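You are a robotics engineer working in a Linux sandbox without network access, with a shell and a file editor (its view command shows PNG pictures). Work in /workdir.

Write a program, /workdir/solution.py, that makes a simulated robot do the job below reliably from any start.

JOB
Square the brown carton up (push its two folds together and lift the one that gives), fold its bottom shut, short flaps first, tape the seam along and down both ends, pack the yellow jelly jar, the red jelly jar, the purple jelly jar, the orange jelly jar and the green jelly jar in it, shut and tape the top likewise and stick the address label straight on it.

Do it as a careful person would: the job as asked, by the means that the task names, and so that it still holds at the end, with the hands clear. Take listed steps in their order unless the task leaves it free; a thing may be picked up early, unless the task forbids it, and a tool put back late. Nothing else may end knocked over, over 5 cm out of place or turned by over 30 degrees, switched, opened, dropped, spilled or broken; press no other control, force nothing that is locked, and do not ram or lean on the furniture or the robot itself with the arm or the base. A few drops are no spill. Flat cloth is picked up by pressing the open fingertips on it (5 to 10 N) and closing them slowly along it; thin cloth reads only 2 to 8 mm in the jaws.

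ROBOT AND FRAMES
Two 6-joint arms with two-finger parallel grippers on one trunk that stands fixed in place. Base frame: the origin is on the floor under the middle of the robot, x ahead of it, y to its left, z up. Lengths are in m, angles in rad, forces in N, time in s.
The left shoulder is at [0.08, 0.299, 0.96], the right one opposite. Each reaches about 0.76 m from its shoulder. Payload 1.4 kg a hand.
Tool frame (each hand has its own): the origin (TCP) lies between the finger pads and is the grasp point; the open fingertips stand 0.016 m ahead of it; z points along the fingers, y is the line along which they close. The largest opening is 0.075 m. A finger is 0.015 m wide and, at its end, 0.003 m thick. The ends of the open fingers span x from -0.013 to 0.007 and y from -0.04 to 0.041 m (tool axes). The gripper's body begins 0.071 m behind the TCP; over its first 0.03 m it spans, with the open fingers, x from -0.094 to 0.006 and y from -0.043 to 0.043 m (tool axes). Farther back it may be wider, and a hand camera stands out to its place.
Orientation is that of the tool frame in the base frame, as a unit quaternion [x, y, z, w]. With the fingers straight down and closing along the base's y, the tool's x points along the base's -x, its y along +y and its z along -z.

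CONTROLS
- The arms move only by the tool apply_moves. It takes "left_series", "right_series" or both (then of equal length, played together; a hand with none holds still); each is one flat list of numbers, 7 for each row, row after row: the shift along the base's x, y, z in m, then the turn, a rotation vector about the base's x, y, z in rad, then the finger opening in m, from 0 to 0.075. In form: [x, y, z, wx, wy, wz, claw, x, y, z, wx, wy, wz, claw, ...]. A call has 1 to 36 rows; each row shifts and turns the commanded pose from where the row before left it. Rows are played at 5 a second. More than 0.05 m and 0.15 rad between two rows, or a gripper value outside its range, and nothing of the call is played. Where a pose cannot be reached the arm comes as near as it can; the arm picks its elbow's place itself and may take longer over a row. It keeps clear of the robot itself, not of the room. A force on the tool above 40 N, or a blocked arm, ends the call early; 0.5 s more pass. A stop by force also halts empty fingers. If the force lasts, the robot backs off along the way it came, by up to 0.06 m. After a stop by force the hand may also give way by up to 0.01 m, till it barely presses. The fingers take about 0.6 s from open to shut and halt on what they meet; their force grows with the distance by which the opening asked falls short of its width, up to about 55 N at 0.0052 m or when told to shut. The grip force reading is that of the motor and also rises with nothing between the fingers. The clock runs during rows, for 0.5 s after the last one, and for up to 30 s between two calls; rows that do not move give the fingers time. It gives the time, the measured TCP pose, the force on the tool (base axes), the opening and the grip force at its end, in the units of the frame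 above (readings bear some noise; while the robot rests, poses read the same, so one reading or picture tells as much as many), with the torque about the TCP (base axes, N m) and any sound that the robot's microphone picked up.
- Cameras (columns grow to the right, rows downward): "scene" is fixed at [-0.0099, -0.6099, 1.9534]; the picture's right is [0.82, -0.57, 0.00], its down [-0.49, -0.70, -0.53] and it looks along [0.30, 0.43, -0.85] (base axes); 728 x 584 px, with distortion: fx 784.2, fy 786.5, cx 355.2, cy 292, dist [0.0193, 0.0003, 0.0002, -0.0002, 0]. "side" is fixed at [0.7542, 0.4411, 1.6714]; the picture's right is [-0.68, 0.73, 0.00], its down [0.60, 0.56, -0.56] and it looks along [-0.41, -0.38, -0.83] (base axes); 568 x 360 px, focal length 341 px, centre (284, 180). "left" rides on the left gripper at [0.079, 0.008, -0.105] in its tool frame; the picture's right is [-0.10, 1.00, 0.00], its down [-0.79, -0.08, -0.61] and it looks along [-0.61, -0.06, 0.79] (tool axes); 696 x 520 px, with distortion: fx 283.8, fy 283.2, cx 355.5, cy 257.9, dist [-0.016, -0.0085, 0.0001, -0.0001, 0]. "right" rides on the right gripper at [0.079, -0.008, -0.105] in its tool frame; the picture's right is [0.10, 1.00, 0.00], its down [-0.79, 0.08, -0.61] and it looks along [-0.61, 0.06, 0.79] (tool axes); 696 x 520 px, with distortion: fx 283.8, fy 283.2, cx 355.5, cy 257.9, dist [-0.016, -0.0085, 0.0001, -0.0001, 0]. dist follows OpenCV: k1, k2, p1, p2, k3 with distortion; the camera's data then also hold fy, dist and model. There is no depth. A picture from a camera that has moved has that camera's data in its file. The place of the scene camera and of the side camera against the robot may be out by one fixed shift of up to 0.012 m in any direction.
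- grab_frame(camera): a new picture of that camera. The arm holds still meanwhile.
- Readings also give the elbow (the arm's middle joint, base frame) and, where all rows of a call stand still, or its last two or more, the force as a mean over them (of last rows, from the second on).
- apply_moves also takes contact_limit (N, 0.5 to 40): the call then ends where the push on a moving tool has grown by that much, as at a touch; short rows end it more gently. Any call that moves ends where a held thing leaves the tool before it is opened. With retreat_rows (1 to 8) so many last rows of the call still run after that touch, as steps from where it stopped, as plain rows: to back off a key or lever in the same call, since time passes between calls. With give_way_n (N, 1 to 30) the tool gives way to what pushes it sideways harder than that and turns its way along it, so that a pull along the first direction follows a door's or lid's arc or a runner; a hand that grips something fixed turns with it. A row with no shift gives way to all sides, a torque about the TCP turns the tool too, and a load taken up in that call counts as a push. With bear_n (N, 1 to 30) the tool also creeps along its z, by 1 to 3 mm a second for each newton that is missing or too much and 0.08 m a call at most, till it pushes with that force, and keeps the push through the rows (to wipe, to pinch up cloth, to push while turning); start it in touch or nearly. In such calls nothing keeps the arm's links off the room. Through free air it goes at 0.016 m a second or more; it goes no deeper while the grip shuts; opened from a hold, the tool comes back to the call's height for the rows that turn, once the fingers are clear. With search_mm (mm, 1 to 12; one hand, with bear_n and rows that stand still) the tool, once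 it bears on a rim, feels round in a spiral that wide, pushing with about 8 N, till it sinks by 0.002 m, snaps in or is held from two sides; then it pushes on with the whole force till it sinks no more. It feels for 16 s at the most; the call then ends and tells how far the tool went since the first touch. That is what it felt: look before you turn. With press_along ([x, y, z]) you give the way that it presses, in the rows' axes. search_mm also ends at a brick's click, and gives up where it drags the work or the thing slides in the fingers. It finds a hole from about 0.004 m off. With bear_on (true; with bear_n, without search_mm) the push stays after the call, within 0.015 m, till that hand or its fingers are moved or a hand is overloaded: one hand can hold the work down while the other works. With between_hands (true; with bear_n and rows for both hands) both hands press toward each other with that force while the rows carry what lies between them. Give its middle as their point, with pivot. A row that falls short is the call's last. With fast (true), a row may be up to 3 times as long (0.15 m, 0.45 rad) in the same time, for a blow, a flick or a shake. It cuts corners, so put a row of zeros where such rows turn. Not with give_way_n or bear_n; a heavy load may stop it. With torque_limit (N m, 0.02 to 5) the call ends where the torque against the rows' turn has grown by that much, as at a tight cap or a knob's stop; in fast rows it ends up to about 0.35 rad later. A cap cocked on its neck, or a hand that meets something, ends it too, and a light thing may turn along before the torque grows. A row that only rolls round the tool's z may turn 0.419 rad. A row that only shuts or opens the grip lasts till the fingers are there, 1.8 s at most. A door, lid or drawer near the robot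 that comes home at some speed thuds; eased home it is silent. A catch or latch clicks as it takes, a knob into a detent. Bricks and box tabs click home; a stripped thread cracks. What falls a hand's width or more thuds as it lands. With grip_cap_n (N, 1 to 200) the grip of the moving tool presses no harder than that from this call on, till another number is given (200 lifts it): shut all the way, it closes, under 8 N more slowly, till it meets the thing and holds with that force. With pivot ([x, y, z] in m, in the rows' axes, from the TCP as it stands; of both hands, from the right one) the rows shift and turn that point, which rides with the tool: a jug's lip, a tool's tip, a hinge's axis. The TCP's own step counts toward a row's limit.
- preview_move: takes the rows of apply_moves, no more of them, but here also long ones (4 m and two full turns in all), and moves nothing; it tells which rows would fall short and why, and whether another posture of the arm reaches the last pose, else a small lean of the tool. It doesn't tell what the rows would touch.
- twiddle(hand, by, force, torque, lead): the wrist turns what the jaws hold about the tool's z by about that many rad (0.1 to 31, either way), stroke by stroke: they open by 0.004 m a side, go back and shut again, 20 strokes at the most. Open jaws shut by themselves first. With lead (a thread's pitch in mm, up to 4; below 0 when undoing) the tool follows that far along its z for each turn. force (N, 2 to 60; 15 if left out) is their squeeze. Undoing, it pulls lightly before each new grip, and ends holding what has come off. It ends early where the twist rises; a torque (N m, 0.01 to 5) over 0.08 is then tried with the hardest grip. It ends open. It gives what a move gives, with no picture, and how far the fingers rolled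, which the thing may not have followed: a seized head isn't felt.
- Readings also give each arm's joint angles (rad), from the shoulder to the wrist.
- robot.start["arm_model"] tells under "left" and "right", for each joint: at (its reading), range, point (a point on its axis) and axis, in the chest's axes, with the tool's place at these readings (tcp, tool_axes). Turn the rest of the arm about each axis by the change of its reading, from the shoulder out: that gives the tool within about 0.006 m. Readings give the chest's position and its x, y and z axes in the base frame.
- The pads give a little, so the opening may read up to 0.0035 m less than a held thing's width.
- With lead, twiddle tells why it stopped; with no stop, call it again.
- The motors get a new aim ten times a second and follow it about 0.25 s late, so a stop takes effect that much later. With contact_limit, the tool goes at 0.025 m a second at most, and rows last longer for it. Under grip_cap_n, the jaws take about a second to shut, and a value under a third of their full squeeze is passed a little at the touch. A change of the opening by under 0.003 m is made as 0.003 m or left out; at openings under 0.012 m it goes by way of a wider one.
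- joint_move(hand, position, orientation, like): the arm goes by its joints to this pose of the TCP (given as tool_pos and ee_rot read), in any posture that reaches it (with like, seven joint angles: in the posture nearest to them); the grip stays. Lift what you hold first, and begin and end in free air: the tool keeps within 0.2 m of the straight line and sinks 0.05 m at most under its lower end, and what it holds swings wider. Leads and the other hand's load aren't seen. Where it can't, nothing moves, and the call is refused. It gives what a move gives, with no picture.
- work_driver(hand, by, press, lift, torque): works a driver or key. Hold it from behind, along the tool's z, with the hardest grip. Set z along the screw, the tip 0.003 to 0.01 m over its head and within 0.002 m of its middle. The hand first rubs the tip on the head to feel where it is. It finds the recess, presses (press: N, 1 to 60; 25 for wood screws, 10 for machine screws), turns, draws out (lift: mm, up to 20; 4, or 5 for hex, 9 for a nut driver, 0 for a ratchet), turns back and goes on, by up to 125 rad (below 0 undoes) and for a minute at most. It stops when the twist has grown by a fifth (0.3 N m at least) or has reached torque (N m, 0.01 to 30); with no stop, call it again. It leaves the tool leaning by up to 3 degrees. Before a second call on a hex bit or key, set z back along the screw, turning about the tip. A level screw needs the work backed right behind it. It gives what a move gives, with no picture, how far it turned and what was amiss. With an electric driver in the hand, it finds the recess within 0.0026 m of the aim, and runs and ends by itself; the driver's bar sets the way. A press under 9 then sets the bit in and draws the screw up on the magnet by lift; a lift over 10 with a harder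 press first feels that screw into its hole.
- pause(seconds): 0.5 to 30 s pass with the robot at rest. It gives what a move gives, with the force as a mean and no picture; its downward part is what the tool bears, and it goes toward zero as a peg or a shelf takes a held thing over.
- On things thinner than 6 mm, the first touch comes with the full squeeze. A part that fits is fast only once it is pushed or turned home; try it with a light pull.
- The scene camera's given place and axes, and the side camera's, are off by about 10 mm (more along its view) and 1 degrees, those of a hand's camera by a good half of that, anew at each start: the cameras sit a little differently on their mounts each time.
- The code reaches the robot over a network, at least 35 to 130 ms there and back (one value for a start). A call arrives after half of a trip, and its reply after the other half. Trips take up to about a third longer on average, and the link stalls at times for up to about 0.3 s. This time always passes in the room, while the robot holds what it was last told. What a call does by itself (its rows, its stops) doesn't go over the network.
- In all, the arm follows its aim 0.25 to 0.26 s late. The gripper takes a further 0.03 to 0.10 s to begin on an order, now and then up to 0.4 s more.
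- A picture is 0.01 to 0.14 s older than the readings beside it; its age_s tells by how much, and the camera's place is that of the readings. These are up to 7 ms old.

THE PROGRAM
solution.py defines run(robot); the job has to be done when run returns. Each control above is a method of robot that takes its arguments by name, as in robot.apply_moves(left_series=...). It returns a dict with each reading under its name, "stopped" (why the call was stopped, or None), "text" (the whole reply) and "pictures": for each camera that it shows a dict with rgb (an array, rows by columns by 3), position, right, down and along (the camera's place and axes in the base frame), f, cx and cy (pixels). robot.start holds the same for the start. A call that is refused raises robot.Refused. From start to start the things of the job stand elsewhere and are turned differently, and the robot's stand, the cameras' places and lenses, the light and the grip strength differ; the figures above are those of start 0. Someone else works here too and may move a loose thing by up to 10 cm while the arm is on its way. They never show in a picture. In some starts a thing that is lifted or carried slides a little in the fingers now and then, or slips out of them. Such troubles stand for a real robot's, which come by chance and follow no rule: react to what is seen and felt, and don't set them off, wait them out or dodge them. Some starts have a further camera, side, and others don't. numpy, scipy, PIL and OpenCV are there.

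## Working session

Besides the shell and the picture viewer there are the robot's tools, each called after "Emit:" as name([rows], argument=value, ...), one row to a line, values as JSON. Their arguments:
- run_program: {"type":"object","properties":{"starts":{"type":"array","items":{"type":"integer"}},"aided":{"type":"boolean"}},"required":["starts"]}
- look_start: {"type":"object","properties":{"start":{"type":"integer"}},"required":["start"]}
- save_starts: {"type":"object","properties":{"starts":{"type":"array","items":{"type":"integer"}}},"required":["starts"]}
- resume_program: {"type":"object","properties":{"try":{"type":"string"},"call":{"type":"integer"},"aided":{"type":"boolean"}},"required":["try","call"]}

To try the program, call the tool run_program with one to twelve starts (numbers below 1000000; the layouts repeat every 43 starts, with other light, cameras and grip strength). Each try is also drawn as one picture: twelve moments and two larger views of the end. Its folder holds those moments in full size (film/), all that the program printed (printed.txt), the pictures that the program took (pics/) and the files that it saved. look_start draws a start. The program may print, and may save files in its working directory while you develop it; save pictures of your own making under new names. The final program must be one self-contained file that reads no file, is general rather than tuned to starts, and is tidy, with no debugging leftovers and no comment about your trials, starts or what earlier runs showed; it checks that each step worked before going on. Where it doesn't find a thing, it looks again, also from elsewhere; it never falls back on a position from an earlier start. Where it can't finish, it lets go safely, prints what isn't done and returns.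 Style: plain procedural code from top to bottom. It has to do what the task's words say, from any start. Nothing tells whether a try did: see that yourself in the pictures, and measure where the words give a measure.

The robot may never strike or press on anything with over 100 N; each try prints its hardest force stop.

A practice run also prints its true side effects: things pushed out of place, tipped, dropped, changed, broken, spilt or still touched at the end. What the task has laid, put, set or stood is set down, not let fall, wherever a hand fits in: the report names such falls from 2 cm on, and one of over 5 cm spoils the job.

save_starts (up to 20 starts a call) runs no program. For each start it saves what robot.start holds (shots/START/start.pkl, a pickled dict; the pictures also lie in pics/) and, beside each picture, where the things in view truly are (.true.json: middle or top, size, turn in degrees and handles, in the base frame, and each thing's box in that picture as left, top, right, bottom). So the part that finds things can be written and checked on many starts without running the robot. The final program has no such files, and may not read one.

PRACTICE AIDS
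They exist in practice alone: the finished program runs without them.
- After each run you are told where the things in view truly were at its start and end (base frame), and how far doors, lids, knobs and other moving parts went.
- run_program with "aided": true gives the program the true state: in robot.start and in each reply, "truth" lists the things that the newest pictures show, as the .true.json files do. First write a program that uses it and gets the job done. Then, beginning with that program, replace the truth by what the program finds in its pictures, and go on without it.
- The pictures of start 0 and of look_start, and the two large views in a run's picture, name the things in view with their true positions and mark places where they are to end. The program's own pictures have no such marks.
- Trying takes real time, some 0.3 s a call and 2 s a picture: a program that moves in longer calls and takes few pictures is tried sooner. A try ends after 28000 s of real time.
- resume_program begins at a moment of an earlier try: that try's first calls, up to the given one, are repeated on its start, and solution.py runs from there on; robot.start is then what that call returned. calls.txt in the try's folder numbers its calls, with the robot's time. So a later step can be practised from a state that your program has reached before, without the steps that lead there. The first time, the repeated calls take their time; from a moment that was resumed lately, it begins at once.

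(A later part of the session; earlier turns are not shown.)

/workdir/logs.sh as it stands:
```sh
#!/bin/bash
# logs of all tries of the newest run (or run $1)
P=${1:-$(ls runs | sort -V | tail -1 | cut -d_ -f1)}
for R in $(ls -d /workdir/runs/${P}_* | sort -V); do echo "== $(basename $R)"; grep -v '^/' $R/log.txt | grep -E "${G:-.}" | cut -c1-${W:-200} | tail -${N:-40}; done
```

```bash
cd /workdir; cat src/l_tape.py
```

```text
# ---------------------------------------------------------------- taping

GUN_GRIPS = {RIGHT: (vec(-0.196, 0.0335, 0.003), pointing(0, 30)), LEFT: (vec(-0.239, 0.0335, 0.005), tool_axes(rot_y(rad(10)) @ EZ, EX))}
HANDOVER_AXES = rot_z(rad(22)) @ rot_y(rad(54)) @ rot_x(rad(90))
HANDOVER = vec(0.37, 0.0, 1.19) - HANDOVER_AXES @ (-0.22, 0.0335, 0), HANDOVER_AXES
ROLLER, LEG, TAPE_FORCE, DROOP = 0.012, 0.042, 5.5, 1.0
TOP, HOLDING_FORCE, STEADYING = CARD + ROLLER, 11, pointing(180, 40)
END, LEAN = {RIGHT: 1.0, LEFT: -1.0}, {RIGHT: 28, LEFT: 23}
END_VIEW = {RIGHT: (0.13, 0.01, 0.07, pointing(185, 30)), LEFT: (-0.14, 0.02, 0.06, pointing(60, 35))}


def gun_grip(hand, p, R, claw):
    return p + R @ GUN_GRIPS[hand][0], R @ GUN_GRIPS[hand][1], claw, NO_PUSH


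def holds_gun(hand):
    return holds(hand, 0.015, 0.03)


def check_gun(hand):
    if not holds_gun(hand):
        raise Trouble(f"the {hand} hand has no hold of the tape gun")


def hold_gun(hand, p, R, droop=0.0):
    """The pads turn the handle flush with them; held level, the gun then droops between them."""
    place, axes = where(hand)
    gripped = (place - p) @ R * (1, 0, 1) + HANDLE[0] * EY
    R = turn(np.cross(R[:, 1], axes[:, 1] * np.sign(R[:, 1] @ axes[:, 1]))) @ R @ rot_y(rad(droop))
    hold(hand, GUN, place - R @ gripped, R)


def see_gun(hand):
    """Learns from the other cameras' last pictures how the gun has settled in the hand."""
    def settled(x):
        Q = R @ rot_y(rad(x[0])) @ R.T
        return place + Q @ (p - place) + R @ x[1:], Q @ R

    (p, R), place, S.held[hand] = held_pose(hand), where(hand)[0], balls()
    views = [look(view["hand"], view) for view in S.views if view["hand"] != hand]
    fits = [fit_edges(views, lambda x: thing_outline(GUN, *settled(x)), [a, 0, 0, 0], [3, 0.004, 0.002, 0.002]) for a in range(-9, 10, 3)]
    x, score = max(fits, key=lambda fit: fit[1] - 0.0003 * fit[0][0] ** 2)
    note("gun", round(score, 2), x * (1, 1000, 1000, 1000), herr(GUN, p, R), herr(GUN, *settled(x)))
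    hold(hand, GUN, *settled(x * (score > 0.45)))


def take_gun():
    goal = approach(RIGHT, GUN, lambda gun: gun_grip(RIGHT, gun.p, gun.R, 0.055), 0.06)
    gun = S.things[GUN]
    move(RIGHT, backed(goal, 0.04), goal, speed=0.06)
    settle(RIGHT)
    close(RIGHT)
    check_gun(RIGHT)
    hold_gun(RIGHT, gun.p, gun.R, DROOP)
    move(RIGHT, bring(RIGHT, gun.p + 0.02 * EZ, gun.R), bring(RIGHT, gun.p + 0.09 * EZ, gun.R), speed=0.1)
    check_gun(RIGHT)


def put_gun_back():
    if S.grip[LEFT]:
        hand_over(LEFT)
        rest(LEFT)
    if not S.grip[RIGHT]:
        return
    p, R = S.taken_from[GUN].p, S.taken_from[GUN].R
    hold_gun(RIGHT, *held_pose(RIGHT), 2 * DROOP)
    travel(RIGHT, bring(RIGHT, p + 0.07 * EZ, R))
    set_down(RIGHT, p, R, 0.05)
    move(RIGHT, backed(S.aim[RIGHT], 0.07), speed=0.1)


def hand_over(giver):
    taker = OTHER[giver]
    travel(giver, bring(giver, *HANDOVER))
    travel(taker, backed(gun_grip(taker, *HANDOVER, 0.06), 0.07))
    p, R = held_pose(giver)
    move(taker, gun_grip(taker, p, R, 0.06), speed=0.08)
    settle(taker)
    close(taker)
    check_gun(taker)
    hold_gun(taker, *held_pose(giver))
    unhold(giver)
    move_both({taker: [S.aim[taker]] * 5, giver: [S.aim[giver]] * 2 + [pose(giver, claw=0.06)] * 3})
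    move(giver, backed(S.aim[giver], 0.08), speed=0.1)


def gun_on_seam(hand, along, z, w=0.0, lean=0):
    """The roller on the seam, at this distance from the middle toward the hand's end; the handle leans back by lean more than usual."""
    out, a = END[hand] * EX, rad(LEAN[hand] + lean)
    ahead = -(out * np.sin(a) + EZ * np.cos(a))
    axes = np.column_stack([ahead, np.cross(np.cross(out, EZ), ahead), np.cross(out, EZ)])
    return S.box.middle + S.box.axes @ (along * out + (0, w, z)), S.box.axes @ axes


def roller(hand, along, z, w=0.0, push=(0, 0), lean=0):
    return bring(hand, *gun_on_seam(hand, along, z, w, lean), S.box.axes @ (push[0] * END[hand], 0, push[1]))


def roll(hand, *path, speed=0.04):
    """Rolls while the other hand keeps the carton from sliding."""
    move_both(braced(hand, path), speed)
    check_gun(hand)
    note("roll", ((held_pose(hand)[0] - S.box.middle) @ S.box.axes * 1000).round(), herr(GUN, *held_pose(hand)), terr(S.box), S.reply.get("heard", ""))


def tape_end_wall(hand):
    """Lays tape up the end wall; tells the roller's place across the seam at which tape was heard coming off, or None."""
    wall = HALF_LENGTH + CARD + ROLLER
    for w in (0, -0.007, 0.007):
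        move(hand, roller(hand, wall + 0.012, -LEG, w), speed=0.06)
        settle(hand, within=0.001, most=4)
        S.heard = ""
        roll(hand, roller(hand, wall - 0.006, -LEG, w), speed=0.03)
        roll(hand, *[roller(hand, wall, z, w, (-TAPE_FORCE, 0)) for z in (-LEG, -LEG + 0.012)], speed=0.02)
        if "rip" in S.heard:
            roll(hand, *[roller(hand, wall, z, w, (-f, 0)) for z, f in ((-0.014, TAPE_FORCE), (-0.006, 3), (-0.003, 0))], speed=0.025)
            return w
        roll(hand, roller(hand, wall + 0.012, -LEG + 0.012, w))
    return None


def run_along(hand, w, *places):
    """Presses tape on the seam up to each of the places, steering against the roller's drift."""
    for along in places:
        p, R = S.aim[hand][:2]
        drift = np.clip((held_pose(hand)[0] - p - R @ S.grip[hand].p) @ S.box.axes[:, 1], -0.015, 0.015)
        roll(hand, roller(hand, along, TOP - 0.003, w - 0.7 * drift, (0, -TAPE_FORCE), 3), speed=0.03)


def lay_strip(hand, stop, make_way=None):
    """Up the end wall, over the edge and along the seam to stop, where lifting the gun back cuts the tape; tells if it was laid in one piece."""
    w = tape_end_wall(hand)
    if w is None:
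        return False
    roll(hand, *[roller(hand, *place, w) for place in ((0.128, 0.012), (0.116, 0.029), (0.094, 0.029))], speed=0.05)
    settle(hand, most=3)
    roll(hand, roller(hand, 0.094, TOP - 0.008, w), speed=0.05)
    run_along(hand, w / 2, 0.094, 0.076)
    if make_way:
        make_way()
    torn, S.heard = "snap" in S.heard, ""
    run_along(hand, w / 2, *np.linspace(0.076, stop, 4)[1:])
    laid, torn = "rip" in S.heard, torn or "snap" in S.heard
    S.tape_holds |= laid
    roll(hand, roller(hand, stop, TOP - 0.003, w / 2, (0, -2), 12), roller(hand, stop, TOP + 0.015, w / 2, lean=16), speed=0.03)
    roll(hand, roller(hand, stop + 0.02, 0.06, lean=14), roller(hand, stop + 0.05, 0.12, lean=12), speed=0.08)
    return laid and not torn


def hover(hand):
    travel(hand, roller(hand, 0.16, 0.0))
    move(hand, roller(hand, 0.15, -LEG), speed=0.1)


def steady(u):
    """The right hand's open fingertips, on both sides of the seam, keep the carton in place."""
    move(RIGHT, at(u, 0, 0.014, STEADYING, 0.04), at(u, 0, 0.001, STEADYING, 0.04), speed=0.06)
    push_with(RIGHT, -HOLDING_FORCE * EZ)


def lift_off(hand, by=0.06):
    ease(hand)
    shift(hand, by * EZ, speed=0.08)


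def push_carton(place, inward, middle, yaw):
    """The left fingertips push the shut carton at a place on a wall, and keep to it on the way to the new pose."""
    def pusher(share, off, up=0.0, press=0):
        base = frame(*blend(start, (middle, rot_z(rad(yaw))), share))
        return on(base, place - (0.004 + off) * inward + up * EZ, ACROSS_FLAT, 0.0, press * inward)

    start = S.box.middle, S.box.axes
    travel(LEFT, pusher(0, 0.02, 0.04))
    move(LEFT, pusher(0, 0.012), pusher(0, 0), *[pusher(share, 0, 0, 2) for share in np.linspace(0.15, 1, 6)], speed=0.04)
    move(LEFT, pusher(1, 0.015), pusher(1, 0.02, 0.08), speed=0.08)
    expect(x=middle[0], y=middle[1], yaw=yaw)
    rest(LEFT)
    see_carton(0.012, 6)


def make_room():
    """Pushes the carton to the right if the feeder leaves the gun no room at its left end."""
    for _ in range(2):
        if room_for(placed(GUN_NOSE, *gun_on_seam(LEFT, 0.15, -LEG))) < 0.01 and S.box.middle[1] > -0.05:
            note("room")
            rest(RIGHT)
            push_carton(vec(-HALF_LENGTH - CARD, -0.055, -0.018), EX, S.box.middle + (0.005, -0.055, 0), S.box.yaw)


def tape_right_half():
    """The left hand holds the flaps down meanwhile."""
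    take_gun()
    for _ in range(3):
        hover(RIGHT)
        see_carton(0.003, 1)
        see_gun(RIGHT)
        if lay_strip(RIGHT, 0.012):
            return
    raise Trouble("the tape was not laid in one piece")


def tape_left_half():
    """The left hand lays a strip from its end till it overlaps the first one; the right hand keeps the carton in place."""
    def make_way():
        lift_off(RIGHT, 0.014)
        steady(0.088)

    if not S.grip[LEFT]:
        make_room()
        if not S.grip[RIGHT]:
            take_gun()
        hand_over(RIGHT)
    for _ in range(3):
        hover(LEFT)
        travel(RIGHT, at(0.025, 0, 0.05, STEADYING, 0.04))
        see_carton(0.005, 2)
        see_gun(LEFT)
        steady(0.025)
        whole = lay_strip(LEFT, -0.048, make_way)
        lift_off(RIGHT)
        if whole:
            return
    raise Trouble("the tape was not laid in one piece")


def look_from(hand, u, w, z, R):
    travel(hand, at(u, w, z, R, WIDE))
    view = look(hand)
    rest(hand)
    return view


def tape_missing(hand):
    """Whether a place on this hand's half of the seam, or on its end wall, has neither more colour nor more gloss than the card beside it."""
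    places = [(u, CARD + 0.001) for u in np.arange(0, 0.101, 0.02)] + [(HALF_LENGTH + CARD + 0.002, -z) for z in (0.012, 0.03)]
    slant = 1 / np.tan(rad(S.box.skew))
    points = np.array([[(END[hand] * u + slant * w, w, z) for w in (-0.045, -0.01, 0.01, 0.045)] for u, z in places]) @ S.box.axes.T + S.box.middle
    most = np.full(len(places), np.nan)
    for view in [look_from(hand, *END_VIEW[hand]), *S.views]:
        pixels, shown = project(view, points)
        shown &= ~hidden(points.reshape(-1, 3), view["place"], S.box.boxes).reshape(shown.shape)
        colours = sample(view["smooth"], pixels) + 1
        vivid, bright = (x[:, 1:3].mean(1) - x[:, ::3].mean(1) for x in (1 - colours.min(2) / colours.max(2), np.log(colours.max(2))))
        clear = shown.all(1) & (np.linalg.norm(pixels[:, 0] - pixels[:, 3], axis=1) > 25)
        most = np.fmax(most, np.where(clear, abs(vivid) + bright.clip(0), np.nan))
    note("tape", hand, (most * 100).round())
    return (most < 0.06).any()
```

```bash
cd /workdir; cat src/i_open.py; grep -v '^/' runs/126_start66/log.txt | grep -v '^ ' | awk '/STEP 3/{f=1} f' | cut -c1-250 | head -22
```

```text
# ---------------------------------------------------------------- squaring the carton up
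# The lying carton's level frame: origin on the table at the near end of the right wall's lower crease, x into the carton, y to the left.

TABLE_EDGE = 0.335
LIP, PIN, PUSHER, FOLD_ARC, OVERBEND, SPRUNG_BACK = -FLAP, 0.09, -0.0635, 0.145, 110, 43
WORKING_PLACES = [(0.42, 0.025, -118), (0.412, 0.015, -117), (0.405, 0.005, -115), (0.4, -0.005, -113)]
SQUARING_PLACES = [(0.395, -0.02, -110), (0.39, -0.035, -107)]


def ground(box):
    axes = rot_z(rad(box.yaw + 90))
    return frame(vec(*box.boxes[6][0][:2], box.table) - axes @ vec(WALL / 2, HALF_LENGTH, 0), axes)


def lying(floor, skew):
    middle = floor.middle + floor.axes[:, 1] * (HALF_LENGTH - HALF_WIDTH * np.cos(rad(skew)))
    return carton(*middle[:2], floor.middle[2], yaw_of(floor.axes) - 90, skew, [0] * 4, LYING, 0)


FLAT_SHAPE, OPENING_SHAPE = (edge_balls(*[lying(frame(0 * EZ, np.eye(3)), skew) for skew in skews]) for skews in ([2], [2, 90, OVERBEND]))


def pin_pose(floor, tilt, inside, z, push=(0, 0, 0)):
    return on(floor, (LIP + inside, PIN, z), pointing(0, tilt, -90), 0.0, push)


def fold_pose(floor, R, angle, push=(0, 0, 0), off=0.0):
    a = rad(angle)
    return on(floor, (PUSHER, -0.011 - off - FOLD_ARC * np.cos(a), max(0.007, FOLD_ARC * np.sin(a) - 0.003)), R, 0.0, push)


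def opening_hands(floor):
    """The left hand's tilt and the right hand's axes for opening the carton there, and how well all of it fits."""
    boxes, free = thing_boxes(), room_for(placed(OPENING_SHAPE, floor.middle, floor.axes)) / 0.01
    if free < -0.8:
        return None, None, free - 5
    tilt, left = choose((36, 44), lambda t: spare(LEFT, [pin_pose(floor, t, 0, 0.004)], boxes))
    if left < -0.8:
        return None, None, left - 5
    pinning = pose_balls(LEFT, pin_pose(floor, tilt, 0, 0.004))
    R, right = choose([pointing(h, t, -90) for h, t in ((95, 40), (105, 36), (115, 36), (80, 36), (100, 28))], lambda R: min(
        spare(RIGHT, [fold_pose(floor, R, 0, off=0.02), fold_pose(floor, R, 0), fold_pose(floor, R, 60)], boxes, pinning),
        spare(RIGHT, [fold_pose(floor, R, OVERBEND)], boxes, pinning - (0, 0, 0, 0.012))))
    return tilt, R, min(free, left, right, flap_grip(lying(floor, SPRUNG_BACK))[1] if right > -0.8 else right)


def way_to_room():
    """The flat carton's level frames on the way to the nearest place where there is room to open it; none if it lies there."""
    def moved(by):
        Q = rot_z(by[2] * rad(500))
        return frame(middle + by * (1, 1, 0) + Q @ (start.middle - middle), Q @ start.axes)

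    def way(by):
        ways = [[moved(by * (s + early * s * (1 - s))) for s in (0.2, 0.4, 0.6, 0.8, 1)] for early in (0 * EZ, *CORNERS[1:-1])]
        return choose(ways, lambda floors: room_for(np.vstack([placed(FLAT_SHAPE, f.middle, f.axes) for f in floors])), enough)

    def worth(by):
        floor = moved(by)
        on_table = min((floor.middle + floor.axes @ (LIP, y, 0))[0] + slack - TABLE_EDGE for y, slack in ((PIN, 0), (-0.15, 0.04)))
        value = on_table / 0.01 + 0.8 + (not by.any())
        value = min(value, opening_hands(floor)[2] + 0.3 * (not by.any())) if value > -0.8 else value - 5
        tried.append((value, by))
        return value - 20 * (value > -0.8 and way(by)[1] < enough)

    start, middle, enough, tried = ground(S.box), S.box.middle * (1, 1, 0), min(0.003, room_for(edge_balls(S.box)) - 0.002), []
    options = [0.02 * vec(x, y, a) for x in range(-6, 7) for y in range(-6, 10) for a in range(-4, 5)]
    by, value = choose(sorted(options, key=np.linalg.norm), worth)
    if value < 0.5:
        finer = [near + 0.007 * d for _, near in sorted(tried, key=lambda t: -t[0])[:12] for d in (*CORNERS, *np.eye(3), *-np.eye(3))]
        by, value = choose([by, *finer], worth)
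    note("slide", by * (1, 1, 500), round(value, 2))
    return [start, *way(by)[0]] if by.any() and value > -0.8 else []


def slide_carton(floors):
    """Slides the flat carton under a fingertip of each hand, unless it has been moved meanwhile."""
    def hands(floor, up, push=0):
        return {h: on(floor, (-0.02, y, 0.011 + up), pointing(-25 * SIDE[h], 18, -60 * SIDE[h]), 0.0, -push * EZ)
                for h, y in ((LEFT, 0.16), (RIGHT, -0.08))}

    for hand, waypoint in hands(floors[0], 0.035).items():
        travel(hand, waypoint)
    if see_carton(0.006, 2) < 0.02:
        together(hands(floors[0], -0.002), *[hands(floor, 0, 4) for floor in (*floors, floors[-1])], speed=0.06)
        settle(*HANDS, within=0.003)
        ease(*HANDS)
        together(hands(floors[-1], 0.05), speed=0.1)
        S.box = lying(floors[-1], 2)
        see_carton(0.012, 4)


def pin_lip(floor, tilt):
    """Sets the left fingertips on the strip of the lower layer that stands out from under the upper one; tells if they are on it."""
    move(LEFT, pin_pose(floor, tilt, 0.02, 0.022), pin_pose(floor, tilt, 0.02, 0.012, (0, 0, -4)), speed=0.04)
    top = tip_in(floor, LEFT)[2]
    move(LEFT, pin_pose(floor, tilt, 0.02, top + 0.01), pin_pose(floor, tilt, -0.008, top + 0.01), pin_pose(floor, tilt, -0.008, top - 0.004), speed=0.06)
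    settle(LEFT, within=0.001)
    move(LEFT, pin_pose(floor, tilt, 0.003, top - 0.004), pin_pose(floor, tilt, 0.009, top - 0.01), speed=0.015)
    push_with(LEFT, floor.axes @ (1, 0, -6))
    note("lip", top * 1000, tip_in(floor, LEFT) * 1000)
    return 0.005 < top - tip_in(floor, LEFT)[2] < 0.0092


def open_carton():
    """Holds the lower layer down and pushes the right fold up and over, so that the creases keep the carton open."""
    floor = ground(S.box)
    tilt, R, fit = opening_hands(floor)
    if fit < -0.8:
        raise Trouble("there is no room to open the carton")
    travel(LEFT, pin_pose(floor, tilt, -0.01, 0.045))
    travel(RIGHT, backed(fold_pose(floor, R, 0, off=0.015), 0.05))
    moved = see_carton(0.004, 1)
    S.table, floor = S.box.table, ground(S.box)
    if moved < 0.015 and pin_lip(floor, tilt):
        push_with(LEFT, floor.axes @ (3, 0, -20))
        see_carton(0.004, 1)
        floor = ground(S.box)
        move(RIGHT, fold_pose(floor, R, 0, off=0.005), speed=0.08)
        settle(RIGHT)
        move(RIGHT, fold_pose(floor, R, 0, off=-0.011), speed=0.02)
        move_both({RIGHT: [fold_pose(floor, R, 0, (0, 8, -1))], LEFT: [pose(LEFT, push=floor.axes @ (3, -4, -20))]})
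        move(RIGHT, *[fold_pose(floor, R, a, (0, 8, 0)) for a in (6, 12, 20, 30, 40)], speed=0.04)
        note("fold", tip_in(floor, RIGHT) * 1000, force(RIGHT), tsum())
        move(RIGHT, *[fold_pose(floor, R, a, (0, f, 0)) for a, f in ((50, 7), (65, 5), (80, 5), (95, 5), (OVERBEND, 5))], speed=0.08)
        note("fold", tip_in(floor, RIGHT) * 1000, force(RIGHT), tsum())
        move(RIGHT, *[fold_pose(floor, R, a, (0, f, 0)) for a, f in ((100, 2), (85, 0), (70, 0), (50, 0))], fold_pose(floor, R, 45, off=0.05), speed=0.1)
    ease(LEFT)
    move(LEFT, pin_pose(floor, tilt, -0.02, 0.025), pin_pose(floor, tilt, -0.04, 0.06), speed=0.06)
    rest(LEFT)
    views = [look(camera) for camera in CAMERAS]
    S.box, _ = max((follow_carton(views, lying(floor, skew), 0.01, 3, spread, 2) for skew, spread in ((SPRUNG_BACK, 8), (2, 0))), key=lambda fit: fit[1])


def open_up():
    for _ in range(4):
        for _ in range(3):
            floors = way_to_room()
            if not floors:
                break
            slide_carton(floors)
        open_carton()
        if S.box.skew > 25:
            return
    raise Trouble("the carton does not open")


def flap_pose(base, skew, u, tilt, droop=0, claw=0.05):
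    """The right hand on the long flap at +w, its jaws turned out of the flap's plane by droop."""
    place = vec(HALF_WIDTH * np.cos(rad(skew)) + u, HALF_WIDTH * np.sin(rad(skew)) + CARD / 2, FLAP - 0.017)
    return base.middle + base.axes @ place, base.axes @ rot_x(-rad(droop)) @ pointing(180, tilt), claw, NO_PUSH


def flap_grip(box):
    """The grip on the lying carton's upper flap as (place along it, tilt, droop), and how well it fits."""
    return choose([(0.025, tilt, droop) for droop in (12, 20, 30) for tilt in (40, 30, 50)],
                  lambda grip: spare(RIGHT, [flap_pose(box, box.skew, *grip)], thing_boxes(), back=0.05))


def aloft(box, over, yaw, pitch, gap):
    """The carton's frame, tipped by pitch from standing, with its body over a place and its lowest corner by gap above the table."""
    corners = (np.vstack([m + (CORNERS * half) @ A.T for m, A, half in box.boxes]) - box.middle) @ box.axes
    axes = rot_z(rad(yaw)) @ rot_x(rad(pitch))
    return frame(vec(*(over + axes[:, 2] * WALL / 2)[:2], S.table + gap - (corners @ axes[2]).min()), axes)


def check_flap(hand):
    if not holds_flap(hand):
        raise Trouble(f"the {hand} hand has no hold of its flap")


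def upright(place, skew=90):
    """The standing carton with its far wall where that of the squared carton at this place is."""
    middle = vec(*place[:2], 0) + rot_z(rad(place[2])) @ (HALF_WIDTH * vec(-np.cos(rad(skew)), 1 - np.sin(rad(skew)), 0))
    return carton(*middle[:2], S.table, place[2], skew, [0] * 4, STANDING, 90)


def working_place(skew):
    """The middle and the yaw that let both hands work on the standing carton, and leave room for it as long as it is askew."""
    place, _ = choose(WORKING_PLACES + SQUARING_PLACES * int(skew < 70), lambda at: min(
        room_for(edge_balls(upright(at))), 0.008 + room_for(edge_balls(upright(at, skew))) if skew < 70 else 1), 0.02)
    return upright(place, skew).middle * (1, 1, 0), place[2]


def stand_up():
    """Takes the lying carton by its upper flap, swings it under the hand and sets it down on its far end; the hand keeps hold."""
    grip, _ = flap_grip(S.box)
    travel(RIGHT, backed(flap_pose(S.box, S.box.skew, *grip), 0.05))
    see_carton(0.004, 1, 2, 2, (RIGHT, SCENE))
    box, (u, tilt, droop), relaxed = S.box, grip, min(S.box.skew + 6, 90)
    goal, yaw = working_place(relaxed)
    note("place", *goal[:2], yaw)
    move(RIGHT, flap_pose(box, box.skew, *grip), speed=0.08)
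    shift(RIGHT, 0.008 * EZ, speed=0.02, claw=0.0)
    shift(RIGHT, 0.012 * EZ, speed=0.03)
    check_flap(RIGHT)
    steps = [aloft(box, body(box) + share * (goal - body(box)), box.yaw + share * (yaw - box.yaw), pitch * (90 - droop), gap)
             for share, pitch, gap in ((0, 1, 0.003), (0.1, 0.85, 0.03), (0.4, 0.55, 0.035), (0.8, 0.2, 0.035), (1, 0, 0.03), (1, 0, 0.012), (1, 0, -0.001))]
    path = [flap_pose(step, box.skew, u, tilt, claw=0.0) for step in steps]
    move(RIGHT, *path[:-1], speed=0.1)
    settle(RIGHT)
    move(RIGHT, path[-1], speed=0.03)
    check_flap(RIGHT)
    expect(x=goal[0], y=goal[1], yaw=yaw, stance=STANDING, skew=relaxed)
    see_carton(0.008, 3, 8 if box.skew < 70 else 3, 4)
344: STEP 3 turning the carton over 624 1940
#346 [633] travel R[0.313 -0.1 0.888] e[0 0 0] r0 F[2 -1 2] o0 g40 right hand out of reach,:row 22 (row 22: the arm would meet the robot's body; short by 0.019 m and 0.122 rad)
346: TROUBLE turn over: a move was stopped (out of reach) play:187 < play:60 < move_both:191 < move:199 < travel:105 < tip_over:24 < turn_over:130 < persist:59
#351 [639] back_off R[0.313 -0.1 0.888] e[0 0 0] r0 F[2 -1 2] o15 g0 right hand out of reach,:row 1 (row 1: the arm would meet the robot's body; short by 0.015 m and 0.0 rad)
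359: see 0.63 (0.378,0.063) t0 y-114 s88 [90 90 90 90] | err[0 0 1] y0.3 s-0 t90 bb90 fb90 lb90 rb90 rw88
#361 [666] travel R[0.31 -0.094 0.897] e[11 -9 11] r6 F[2 1 -2] o0 g37 right hand out of reach,:row 24 (row 24: the arm would meet the robot's body; short by 0.015 m and 0.087 rad)
365: see 0.59 (0.377,0.062) t0 y-114 s88 [90 90 90 90] | err[1 -1 0] y0.4 s-0 t90 bb90 fb90 lb90 rb90 rw88
381: see 0.33 (0.373,0.010) t3 y-93 s90 [0 0 0 0] | err[-4 3 -86] y-3.0 s-1 t180 bb90 fb90 lb90 rw88
384: see 0.65 (0.287,0.010) t3 y-90 s90 [0 0 0 0] | err[1 3 0] y-0.0 s-2 t180 bb90 fb90 lb90 rw88
384: see 0.26 (0.463,-0.026) t0 y-98 s90 [0 0 0 0] | err[ 28 54 -101] y-8.1 s2 t180 bb90 fb90 lb90 rw88
384: see 0.29 (0.461,0.021) t0 y-88 s90 [90 90 90 90] | err[-9 48 -29] y2.7 s1 t180 bb90 fb90 lb90 rw88
388: see 0.66 (0.289,0.011) t1 y-90 s92 [ 0 5 -1 3] | err[0 1 -2] y0.1 s0 t180 fb90 rb90 rw88
388: place 0.42 0.025000000000000005 -118
402: see 0.37 (0.408,0.045) t-0 y-125 s84 [2 5 4 7] | err[17 -30 -57] y-8.1 s-8 t88 fb90 ft5 rw88
405: see 0.39 (0.402,0.050) t-0 y-133 s92 [-12 18 9 9] | err[22 -34 -57] y-15.5 s0 t89 fb90 ft5 rw88
405: see 0.31 (0.419,0.051) t-0 y-117 s93 [-3 8 -1 2] | err[4 44 50] y-0.2 s1 t89 fb90 ft5 rw88
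405: see 0.41 (0.425,0.033) t-0 y-121 s80 [91 96 90 81] | err[22 -9 15] y-3.2 s-9 t89 fb90 ft5 rw88
405: TROUBLE turn over: the carton is not to be seen see_carton:72 < stand_up:206 < turn_over:132 < persist:59
416: see 0.24 (0.421,0.015) t0 y-125 s80 [ 0 5 -1 3] | err[-186 52 -35] y-36.4 s-11 t116 bb90 fb90 rw88
419: see 0.30 (0.509,0.088) t0 y-119 s79 [ 0 5 -1 3] | err[-287 110 -35] y-31.1 s-13 t116 bb90 fb90 rw88
419: see 0.31 (0.484,0.098) t0 y-121 s69 [0 0 0 0] | err[-272 61 -54] y-32.6 s-23 t116 bb90 fb90 rw88
419: see 0.29 (0.483,0.072) t-0 y-129 s62 [90 90 90 90] | err[-270 54 37] y-40.5 s-26 t116 bb90 fb90 rw88
```

```bash
cd /workdir; G="TROUBLE|^#" W=200 N=100 ./logs.sh 126 | grep -v "a flap did not fold\|far flap is jammed\|label\|carton is not to be seen" | cut -c1-210; cat src/n_jars.py
```

```text
== 126_start45
116: TROUBLE survey: not found: orange survey:46 < survey:111 < persist:59
242: TROUBLE survey: not found: orange survey:46 < survey:111 < persist:59
368: TROUBLE survey: not found: orange survey:46 < survey:111 < persist:59
494: TROUBLE survey: not found: orange survey:46 < survey:111 < persist:59
620: TROUBLE survey: not found: orange survey:46 < survey:111 < persist:59
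== 126_start47
#410 [731] take_jar L[0.346 0.262 0.893] e[0 0 0] r0 F[-1 0 -1] o0 g0 STOP stopped in row 5 (left hand): the held thing left the tool; the commanded pose i
410: TROUBLE pack jar: a move was stopped (stopped in row 5 (left hand): the held thing left the tool; the commanded pose is now the measured one) play:187 < play:60 < move_both:191 < move:199 < take_
#758 [1317] travel R[0.517 -0.26 0.851] e[0 0 0] r0 F[2 0 0] o0 g46 STOP stopped in row 20 (right hand): the held thing left the tool; the commanded pose heard:thud
758: TROUBLE shut and tape: a move was stopped (stopped in row 20 (right hand): the held thing left the tool; the commanded pose is now the measured one) play:187 < play:60 < move_both:191 < move:199 
== 126_start49
== 126_start50
443: TROUBLE pack jar: the left hand has no hold of the jar check_jar:31 < take_jar:47 < pack_jar:140 < persist:59
#875 [1500] travel L[0.369 0.025 0.924] e[0 0 0] r0 F[0 -2 0] o74 g0 left hand out of reach, :row 3 (row 3: the arm would meet the other arm; short by 0.033 m and 0.087 rad)
#877 [1501] back_off L[0.369 0.025 0.924] e[0 0 0] r0 F[-1 -2 1] o74 g0 left hand out of reach, :row 1 (row 1: the arm would meet the other arm; short by 0.015 m and 0.0 rad)
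== 126_start52
== 126_start53
#284 [478] hand_over L[0.359 -0.008 1.176] e[0 0 0] r0 F[0 0 -2] o22 g53 R[0.384 0.003 1.164] e[0 0 0] r0 F[-1 0 -1] o60 g1 STOP stopped in row 5 (left hand): the arm was blocked; the commanded pose i
284: TROUBLE shut and tape: a move was stopped (stopped in row 5 (left hand): the arm was blocked; the commanded pose is now the measured one) play:187 < play:60 < move_both:191 < hand_over:85 < tape_
#292 [494] travel L[0.355 -0.008 1.161] e[0 0 0] r0 F[1 -1 -2] o22 g53 STOP stopped in row 3 (left hand): the arm was blocked; the commanded pose is now the
#335 [562] travel L[0.355 -0.003 1.162] e[0 0 0] r0 F[0 0 -4] o22 g53 STOP stopped in row 16 (left hand): the arm was blocked; the commanded pose is now th
335: TROUBLE shut and tape: a move was stopped (stopped in row 16 (left hand): the arm was blocked; the commanded pose is now the measured one) play:187 < play:60 < move_both:191 < move:199 < travel:1
#336 [563] ease L[0.353 -0.003 1.155] e[0 0 0] r0 F[0 0 -3] o22 g52 STOP stopped in row 2 (left hand): the arm was blocked; the commanded pose is now the
575: TROUBLE pack jar: the purple jar does not go in pack_jar:149 < persist:59
618: TROUBLE pack jar: the purple jar does not go in pack_jar:149 < persist:59
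658: TROUBLE pack jar: the purple jar does not go in pack_jar:149 < persist:59
699: TROUBLE pack jar: the purple jar does not go in pack_jar:149 < persist:59
738: TROUBLE pack jar: the purple jar does not go in pack_jar:149 < persist:59
== 126_start54
== 126_start56
#863 [1524] travel L[0.467 -0.103 0.953] e[0 0 0] r0 F[-2 8 -1] o0 g56 left hand out of reach, :row 17 (row 17: the arm would meet the other arm; short by 0.007 m and 0.017 rad)
#866 [1527] back_off L[0.468 -0.103 0.956] e[0 0 0] r0 F[3 -8 0] o15 g0 left hand out of reach, :row 1 (row 1: the arm would meet the other arm; short by 0.012 m and 0.0 rad)
== 126_start62
#867 [1516] travel L[0.481 -0.089 0.965] e[0 0 0] r0 F[3 -5 0] o0 g52 left hand out of reach, :row 16 (row 16: the arm would meet the other arm; short by 0.015 m and 0.017 rad)
#870 [1520] back_off L[0.48 -0.091 0.97 ] e[0 0 0] r0 F[0 1 0] o15 g0 left hand out of reach, :row 1 (row 1: the arm would meet the other arm; short by 0.009 m and 0.0 rad)
== 126_start66
#318 [594] travel R[0.483 -0.212 0.909] e[0 0 0] r0 F[-2 0 0] o0 g40 STOP stopped in row 16 (right hand): the held thing left the tool; the commanded pose
318: TROUBLE shut and tape: a move was stopped (stopped in row 16 (right hand): the held thing left the tool; the commanded pose is now the measured one) play:187 < play:60 < move_both:191 < move:199 
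#346 [633] travel R[0.313 -0.1 0.888] e[0 0 0] r0 F[2 -1 2] o0 g40 right hand out of reach,:row 22 (row 22: the arm would meet the robot's body; short by 0.019 m and 0.122 rad)
346: TROUBLE turn over: a move was stopped (out of reach) play:187 < play:60 < move_both:191 < move:199 < travel:105 < tip_over:24 < turn_over:130 < persist:59
#351 [639] back_off R[0.313 -0.1 0.888] e[0 0 0] r0 F[2 -1 2] o15 g0 right hand out of reach,:row 1 (row 1: the arm would meet the robot's body; short by 0.015 m and 0.0 rad)
#361 [666] travel R[0.31 -0.094 0.897] e[11 -9 11] r6 F[2 1 -2] o0 g37 right hand out of reach,:row 24 (row 24: the arm would meet the robot's body; short by 0.015 m and 0.087 rad)
== 126_start72
#241 [415] back_off R[0.397 -0.105 1.013] e[0 0 0] r0 F[2 0 -1] o22 g0 STOP stopped in row 5 (right hand): the held thing left the tool; the commanded pose
285: TROUBLE shut and tape: a flap was missed pinch_flap:102 < hold_far_flap:115 < draw_into_place:126 < fold_shut:93 < shut_and_tape:110 < persist:59
== 126_start77


# ---------------------------------------------------------------- the jars

# For each hand, the places in the carton that it can fill: u, w, and the hand's heading and tilt there.
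SLOTS = {LEFT: [(-0.075, -0.014, 0, -12), (0.075, -0.014, 180, -12), (0.0, -0.016, 0, -6)],
         RIGHT: [(0.039, 0.042, -100, -12), (-0.039, 0.042, -90, -12), (0.0, -0.042, 75, -12)]}
PACKING_TILT, FLOOR, TIGHT = -12, 2 * CARD, -0.5


def jar_grip(p, heading, tilt, claw=0.07):
    """From above the fingers hold the lid; from the side they reach farther round the jar."""
    R, height, short = pointing(heading, tilt), np.interp(tilt, (20, 60), (0.057, 0.047)), np.interp(tilt, (15, 45), (0.008, 0))
    return p + height * EZ - short * R[:, 2] + 0.003 * R[:, 0], R, claw, NO_PUSH


def jar_heading(hand, name, p, tilt, packing=False):
    """The hand's heading for a jar that stands at p, and how well it fits, now or when the carton stands ready for packing."""
    outward = np.degrees(np.arctan2(*(p - ARM_BASE[hand])[1::-1]))
    boxes = thing_boxes(name) + (upright(WORKING_PLACES[0]).boxes if packing and S.box.stance == LYING else S.box.boxes)
    return choose([outward + a * s for a in (0, 20, 40, 60, 75, 90, 100, 108) for s in (1, -1)],
                  lambda heading: spare(hand, [jar_grip(p, heading, tilt)], boxes, back=0.05), 0.7)


def holds_jar(hand):
    return holds(hand, 0.04, 0.053)


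def check_jar(hand):
    if not holds_jar(hand):
        raise Trouble(f"the {hand} hand has no hold of the jar")


def take_jar(hand, name, tilt):
    def grip_on(jar):
        heading, fit = jar_heading(hand, name, jar.p, tilt)
        if fit < TIGHT:
            raise Trouble(f"the {name} jar cannot be gripped")
        return jar_grip(jar.p, heading, tilt)

    goal = approach(hand, name, grip_on, 0.07)
    move(hand, backed(goal, 0.03), speed=0.1)
    settle(hand, within=0.003)
    move(hand, goal, speed=0.06)
    settle(hand)
    close(hand)
    check_jar(hand)
    (place, R), p, axes = where(hand), S.things[name].p, goal[1] @ pointing(0, tilt).T
    hold(hand, name, p + axes[:, 1] * (axes[:, 1] @ (place - p)), axes)
    move(hand, *[bring(hand, held_pose(hand)[0] + z * EZ, axes) for z in (0.02, 0.06, 0.1)], speed=0.12)
    check_jar(hand)


def carry_jar(hand, p, R):
    travel(hand, bring(hand, p, R))
    check_jar(hand)


def stand_jar(hand, spot):
    """Sets the jar down on the table."""
    tilt = np.degrees(np.arctan2(S.grip[hand].R[2, 0], -S.grip[hand].R[2, 2]))
    R = rot_z(rad(jar_heading(hand, S.grip[hand].name, spot, tilt)[0]))
    carry_jar(hand, spot + 0.1 * EZ, R)
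    set_down(hand, spot, R, 0.07)
    move(hand, backed(S.aim[hand], 0.07), speed=0.1)


def hands_for(name):
    return sorted(HANDS, key=lambda hand: -SIDE[hand] * S.things[name].p[1])


def in_the_way(p):
    """Whether a jar there hinders opening the carton or turning it over."""
    if S.box.under > 45:
        return False
    swept = [box for skew in (2, OVERBEND) for box in lying(ground(S.box), skew).boxes]
    return (p[0] < 0.58 and -0.23 < p[1] < 0.3) or (p[0] < 0.61 and abs(p[1]) < 0.2) or room_round(p, swept) < 0.03


def room_round(p, boxes):
    return gaps(balls((*p + 0.03 * EZ, JAR_RADIUS)), boxes)[0]


def fetching(hand, name, packing=False):
    """The hand's tilt for taking the jar from where it stands, and how well it fits."""
    return choose(range(0, 60, 4), lambda tilt: jar_heading(hand, name, S.things[name].p, tilt, packing)[1], 0.7)


def parking(hand, name):
    """The hand's tilt for moving the jar, a spot for it, and how well both fit."""
    def room(spot):
        return min(room_round(spot, thing_boxes(name) + S.box.boxes), room_round(spot, S.things[GUN].boxes) - 0.03)

    p, (tilt, fit) = S.things[name].p, fetching(hand, name)
    spots = [vec(x, y * SIDE[hand], S.table) for x in (0.37, 0.395, 0.42, 0.445, 0.47) for y in np.arange(S.reach[hand], 0.2, -0.02)]
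    spots = sorted((s for s in spots if room(s) > 0.015 and not in_the_way(s)), key=lambda s: 0.1 * np.linalg.norm(s - p) - min(room(s), 0.05))
    spot, fit_there = choose(spots * int(fit > TIGHT), lambda s: min(jar_heading(hand, name, s, tilt)[1], jar_heading(hand, name, s, PACKING_TILT, True)[1]), 0.7)
    return tilt, spot, min(fit, fit_there)


def park_jar(name):
    """Stands the jar where it is out of the way and can be gripped for packing."""
    hand, fit = choose(hands_for(name), lambda h: parking(h, name)[2], 0.5)
    if fit < TIGHT:
        raise Trouble(f"the {name} jar cannot be moved")
    tilt, spot, _ = parking(hand, name)
    note("park", name, hand, tilt, spot, fit)
    take_jar(hand, name, tilt)
    stand_jar(hand, spot)
    rest(hand)


def packing_hand(name):
    """The hand that can grip the jar for packing and has a slot left, or None."""
    for hand in hands_for(name):
        if len(S.packed[hand]) < 3 and jar_heading(hand, name, S.things[name].p, PACKING_TILT)[1] > 0.5:
            return hand
    return None


def clear_the_way():
    """Moves the jars that are in the carton's way, or would be out of reach behind it."""
    for name in sorted(JARS, key=lambda n: S.things[n].p[0]):
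        if in_the_way(S.things[name].p) or all(fetching(hand, name, True)[1] < 0.5 for hand in hands_for(name)):
            park_jar(name)


def pack_jar(name):
    """Lowers the jar into the carton, over the middle at first and then into its slot."""
    def over_slot(height, inward):
        place = vec(u, w, height - WALL - CARD) - inward * unit((u, 2 * w, 0))
        return S.box.middle + S.box.axes @ place, S.box.axes @ rot_z(rad(heading))

    if name not in S.things:
        seek(name)
    if not packing_hand(name):
        park_jar(name)
    hand = packing_hand(name)
    u, w, heading, tilt = SLOTS[hand][len(S.packed[hand])]
    take_jar(hand, name, tilt)
    carry_jar(hand, *over_slot(0.2, 0.02))
    see_carton(0.005, 2)
    way = [reachable(hand, bring(hand, *over_slot(*step))) for step in ((0.2, 0.02), (0.15, 0.02), (0.11, 0.015), (0.085, 0.005), (0.05, 0.002))]
    for stretch in (way[:2], way[2:4], way[4:]):
        move(hand, *stretch, speed=0.08)
        settle(hand, within=0.003, most=3)
        note("in", miss(hand)[:3] * 1000, herr(name, *held_pose(hand)), terr(S.box))
        if not holds_jar(hand) or np.linalg.norm(miss(hand)[:3]) > 0.012:
            raise Trouble(f"the {name} jar does not go in")
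    set_down(hand, *over_slot(FLOOR, 0), 0.056)
    S.packed[hand].append(name)
    del S.things[name]
    move(hand, *[(p, R, 0.056, NO_PUSH) for p, R, _, _ in way[::-1][:-1]], speed=0.12)
    rest(hand)
```

```bash
cd /workdir; grep -v '^/' runs/126_start53/log.txt | grep -v '^ ' | awk '/STEP 4/{f=1} f' | cut -c1-170 | head -60;  python3 dev/post.py 126_start53 562 576 | cut -c1-200; python3 dev/post.py 126_start53 276 293 | cut -c1-200
```

```text
414: STEP 4 packing the yellow jar 703 2218
418: yellow 1.0 0.94
418: thing yellow [1 0 1]
429: see 0.53 (0.421,0.029) t-0 y-117 s90 [0 0 0 0] | err[-3 0 3] y1.1 s-1 t90 lb90 rw88
430: in [ 1.2 1.7 -0.6] [-1 4 3] err[-3 0 3] y1.1 s-1 t90
433: in [0.908 0.257 0.752] [0 2 2] err[-3 0 3] y1.1 s-1 t90
435: in [ 0.28 -0.095 0.096] [-1 2 2] err[-3 0 3] y1.1 s-1 t90
437: down [-1.3 -0.7 -4.2] [-1. -0.9 0.9] [1 2 1]
440: STEP 5 packing the red jar 743 2327
444: red 0.65 0.83
484: red 0.85 0.78
488: red 0.66 0.84
528: red 0.87 0.82
532: red 0.83 0.88
532: thing red [6 2 1]
543: see 0.55 (0.422,0.029) t-0 y-117 s90 [0 0 0 0] | err[-4 1 2] y1.2 s-2 t90 fb90 rb90 rw88
545: in [-0.7 -0.7 1.4] [3 -5 6] err[-4 1 2] y1.2 s-2 t90
547: in [ 0.3 -1.1 2.6] [3 -3 7] err[-4 1 2] y1.2 s-2 t90
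549: in [ 0.354 0.17 -0.365] [2 -2 4] err[-4 1 2] y1.2 s-2 t90
551: down [-0.9 -0.1 -6.3] [ 1.6 -1.3 2.1] [2 -2 4]
554: STEP 6 packing the purple jar 924 2667
558: purple 0.99 0.9
558: thing purple [0 -1 1]
569: see 0.55 (0.419,0.027) t-0 y-118 s90 [0 0 0 0] | err[-1 -1 2] y0.5 s-1 t90 fb90 rw88
575: in [-18.7 17.9 0.9] [-2 4 5] err[-1 -1 2] y0.5 s-1 t90
575: TROUBLE pack jar: the purple jar does not go in pack_jar:149 < persist:59
584: down [-0.5 -0.2 -2.4] [1.1 0.1 2.1] [1 -1 1]
591: see 0.66 (0.420,0.026) t-0 y-119 s91 [-1 3 2 1] | err[-1 1 2] y-0.5 s-1 t90 lb90 rw88
595: purple 1.0 0.96
595: thing purple [0 -2 0]
599: purple 1.01 0.98
599: thing purple [0 -2 0]
612: see 0.58 (0.420,0.028) t0 y-118 s91 [-1 3 2 1] | err[-1 -1 2] y0.4 s-1 t90 fb90 rw88
618: in [-17.9 19.6 3.5] [-2 3 5] err[-1 -1 2] y0.4 s-1 t90
618: TROUBLE pack jar: the purple jar does not go in pack_jar:149 < persist:59
626: down [-0.6 0.4 -2.3] [-0.7 -0.3 1. ] [1 -1 0]
633: see 0.66 (0.420,0.026) t0 y-119 s91 [-1 2 3 0] | err[0 1 2] y-0.4 s-0 t90 lb90 rw88
637: purple 0.96 0.91
637: thing purple [0 -2 0]
641: purple 0.98 0.9
641: thing purple [0 -2 0]
652: see 0.60 (0.420,0.028) t0 y-118 s91 [-1 2 3 0] | err[-2 0 2] y0.2 s-0 t90 fb90 rw88
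658: in [-17. 17.7 0.8] [-3 3 4] err[-2 0 2] y0.2 s-0 t90
658: TROUBLE pack jar: the purple jar does not go in pack_jar:149 < persist:59
667: down [ 1.4 -0.8 -1.9] [2.2 1.4 0.5] [-3 2 0]
675: see 0.66 (0.420,0.027) t-0 y-119 s91 [-1 2 3 0] | err[-1 0 2] y-0.2 s-1 t90 lb90 rw88
679: purple 0.99 0.9
679: thing purple [0 -2 0]
683: purple 0.98 0.93
683: thing purple [0 -1 0]
693: see 0.59 (0.420,0.027) t0 y-118 s91 [-1 2 3 0] | err[-1 0 2] y0.4 s-1 t90 fb90 rw88
699: in [-10.7 14. 2.7] [-1 3 3] err[-1 0 2] y0.4 s-1 t90
699: TROUBLE pack jar: the purple jar does not go in pack_jar:149 < persist:59
707: down [ 0.2 -0.8 -1.8] [-0.3 -0.7 1.1] [1 -1 0]
714: see 0.66 (0.420,0.026) t-0 y-119 s91 [-1 2 2 1] | err[0 1 2] y-0.4 s-0 t90 lb90 rw88
718: purple 0.97 0.92
718: thing purple [0 -1 0]
722: purple 1.02 0.96
722: thing purple [0 -1 0]
732: see 0.63 (0.421,0.027) t-0 y-118 s91 [-1 2 2 1] | err[-1 1 2] y0.1 s-0 t90 fb90 rw88
562 close L[-390 -277 -57] e[2 0 -2] r0 F[-1 1 1] o49 R[334 19 151] e[0 1 0] r1 F[0 0 0] o75 | err[-4 1 2] y1.2 s-2 t90 rw88
563 take_jar L[-390 -278 33] e[0 0 -10] r1 F[0 1 -3] o49 | err[-4 1 2] y1.2 s-2 t90 rw88
565 travel L[-1 20 142] e[6 21 -1] r5 F[-2 -7 -7] o49 R[335 19 151] e[0 2 0] r0 F[0 0 0] o75 | err[-4 1 2] y1.2 s-2 t90 fb90 rw88
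570 pack_jar L[0 25 90] e[6 21 -3] r5 F[-1 -6 -5] o49 | err[-1 -1 2] y0.5 s-1 t90 fb90 rw88
571 settle L[2 29 92] e[7 25 -1] r6 F[-1 -5 -5] o49 | err[-1 -1 2] y0.5 s-1 t90 fb90 rw88
572 settle | err[-1 -1 2] y0.5 s-1 t90 fb90 rw88
573 settle | err[-1 -1 2] y0.5 s-1 t90 fb90 rw88
574 settle | err[-1 -1 2] y0.5 s-1 t90 fb90 rw88
575 settle | err[-1 -1 2] y0.5 s-1 t90 fb90 rw88
576 ease L[2 28 89] e[7 24 -4] r5 F[-2 -9 -5] o49 | err[-1 -1 2] y0.5 s-1 t90 fb90 rw88
276 travel L[-151 -236 78] e[0 0 0] r1 F[0 2 2] o75 R[205 14 240] e[-1 2 -1] r1 F[-1 0 -4] o22 | err[1 4 1] y-1.1 s0 t90 bb90 fb90 lb90 rb90 rw89
278 travel R[24 -21 244] e[1 0 -3] r1 F[2 -3 -6] o22 | err[1 4 1] y-1.1 s0 t90 bb90 fb90 lb90 rb90 rw89
279 travel L[25 -69 292] e[-4 3 -6] r1 F[-1 0 -3] o60 | err[1 4 1] y-1.1 s0 t90 bb90 fb90 lb90 rb90 rw89
280 hand_over L[66 -16 283] e[-1 -1 -2] r1 F[-1 -2 -3] o60 | err[1 4 1] y-1.1 s0 t90 bb90 fb90 lb90 rb90 rw89
281 settle L[65 -14 286] e[-1 0 1] r0 F[0 -1 0] o60 | err[1 4 1] y-1.1 s0 t90 bb90 fb90 lb90 rb90 rw89
282 settle L[66 -14 286] e[0 0 0] r0 F[0 -1 -1] o60 | err[1 4 1] y-1.1 s0 t90 bb90 fb90 lb90 rb90 rw89
283 close L[66 -14 284] e[0 0 -2] r0 F[0 0 0] o22 R[24 -22 246] e[1 -1 -1] r1 F[1 -1 -5] o22 | err[1 4 1] y-1.1 s0 t90 bb90 fb90 lb90 rb90 rw89
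284 hand_over L[67 -17 258] e[0 0 0] r0 F[0 0 -2] o22 R[25 -22 242] e[0 0 0] r0 F[1 -1 -1] o60 | err[1 4 1] y-1.1 s0 t90 bb90 fb90 lb90 rb90 rw89 STOP
285 ease | err[1 4 1] y-1.1 s0 t90 bb90 fb90 lb90 rb90 rw89
286 back_off L[68 -19 312] e[1 -2 -26] r4 F[-1 -2 -9] o22 R[25 -22 244] e[0 -1 2] r1 F[0 0 1] o60 | err[1 4 1] y-1.1 s0 t90 bb90 fb90 lb90 rb90 rw89
287 ease | err[1 4 1] y-1.1 s0 t90 bb90 fb90 lb90 rb90 rw89
288 back_off L[67 -14 329] e[0 3 -8] r1 F[-2 1 -4] o22 R[23 -19 314] e[0 0 0] r0 F[3 -5 -6] o60 | err[1 4 1] y-1.1 s0 t90 bb90 fb90 lb90 rb90 rw89
290 travel L[67 -16 325] e[0 0 0] r0 F[0 0 -4] o22 R[327 35 79] e[-1 -2 1] r0 F[-2 1 1] o75 | err[1 4 1] y-1.1 s0 t90 bb90 fb90 lb90 rb90 rw89
292 travel L[69 -21 241] e[0 0 0] r0 F[0 1 -2] o22 | err[1 4 1] y-1.1 s0 t90 bb90 fb90 lb90 rb90 rw89 STOP
```

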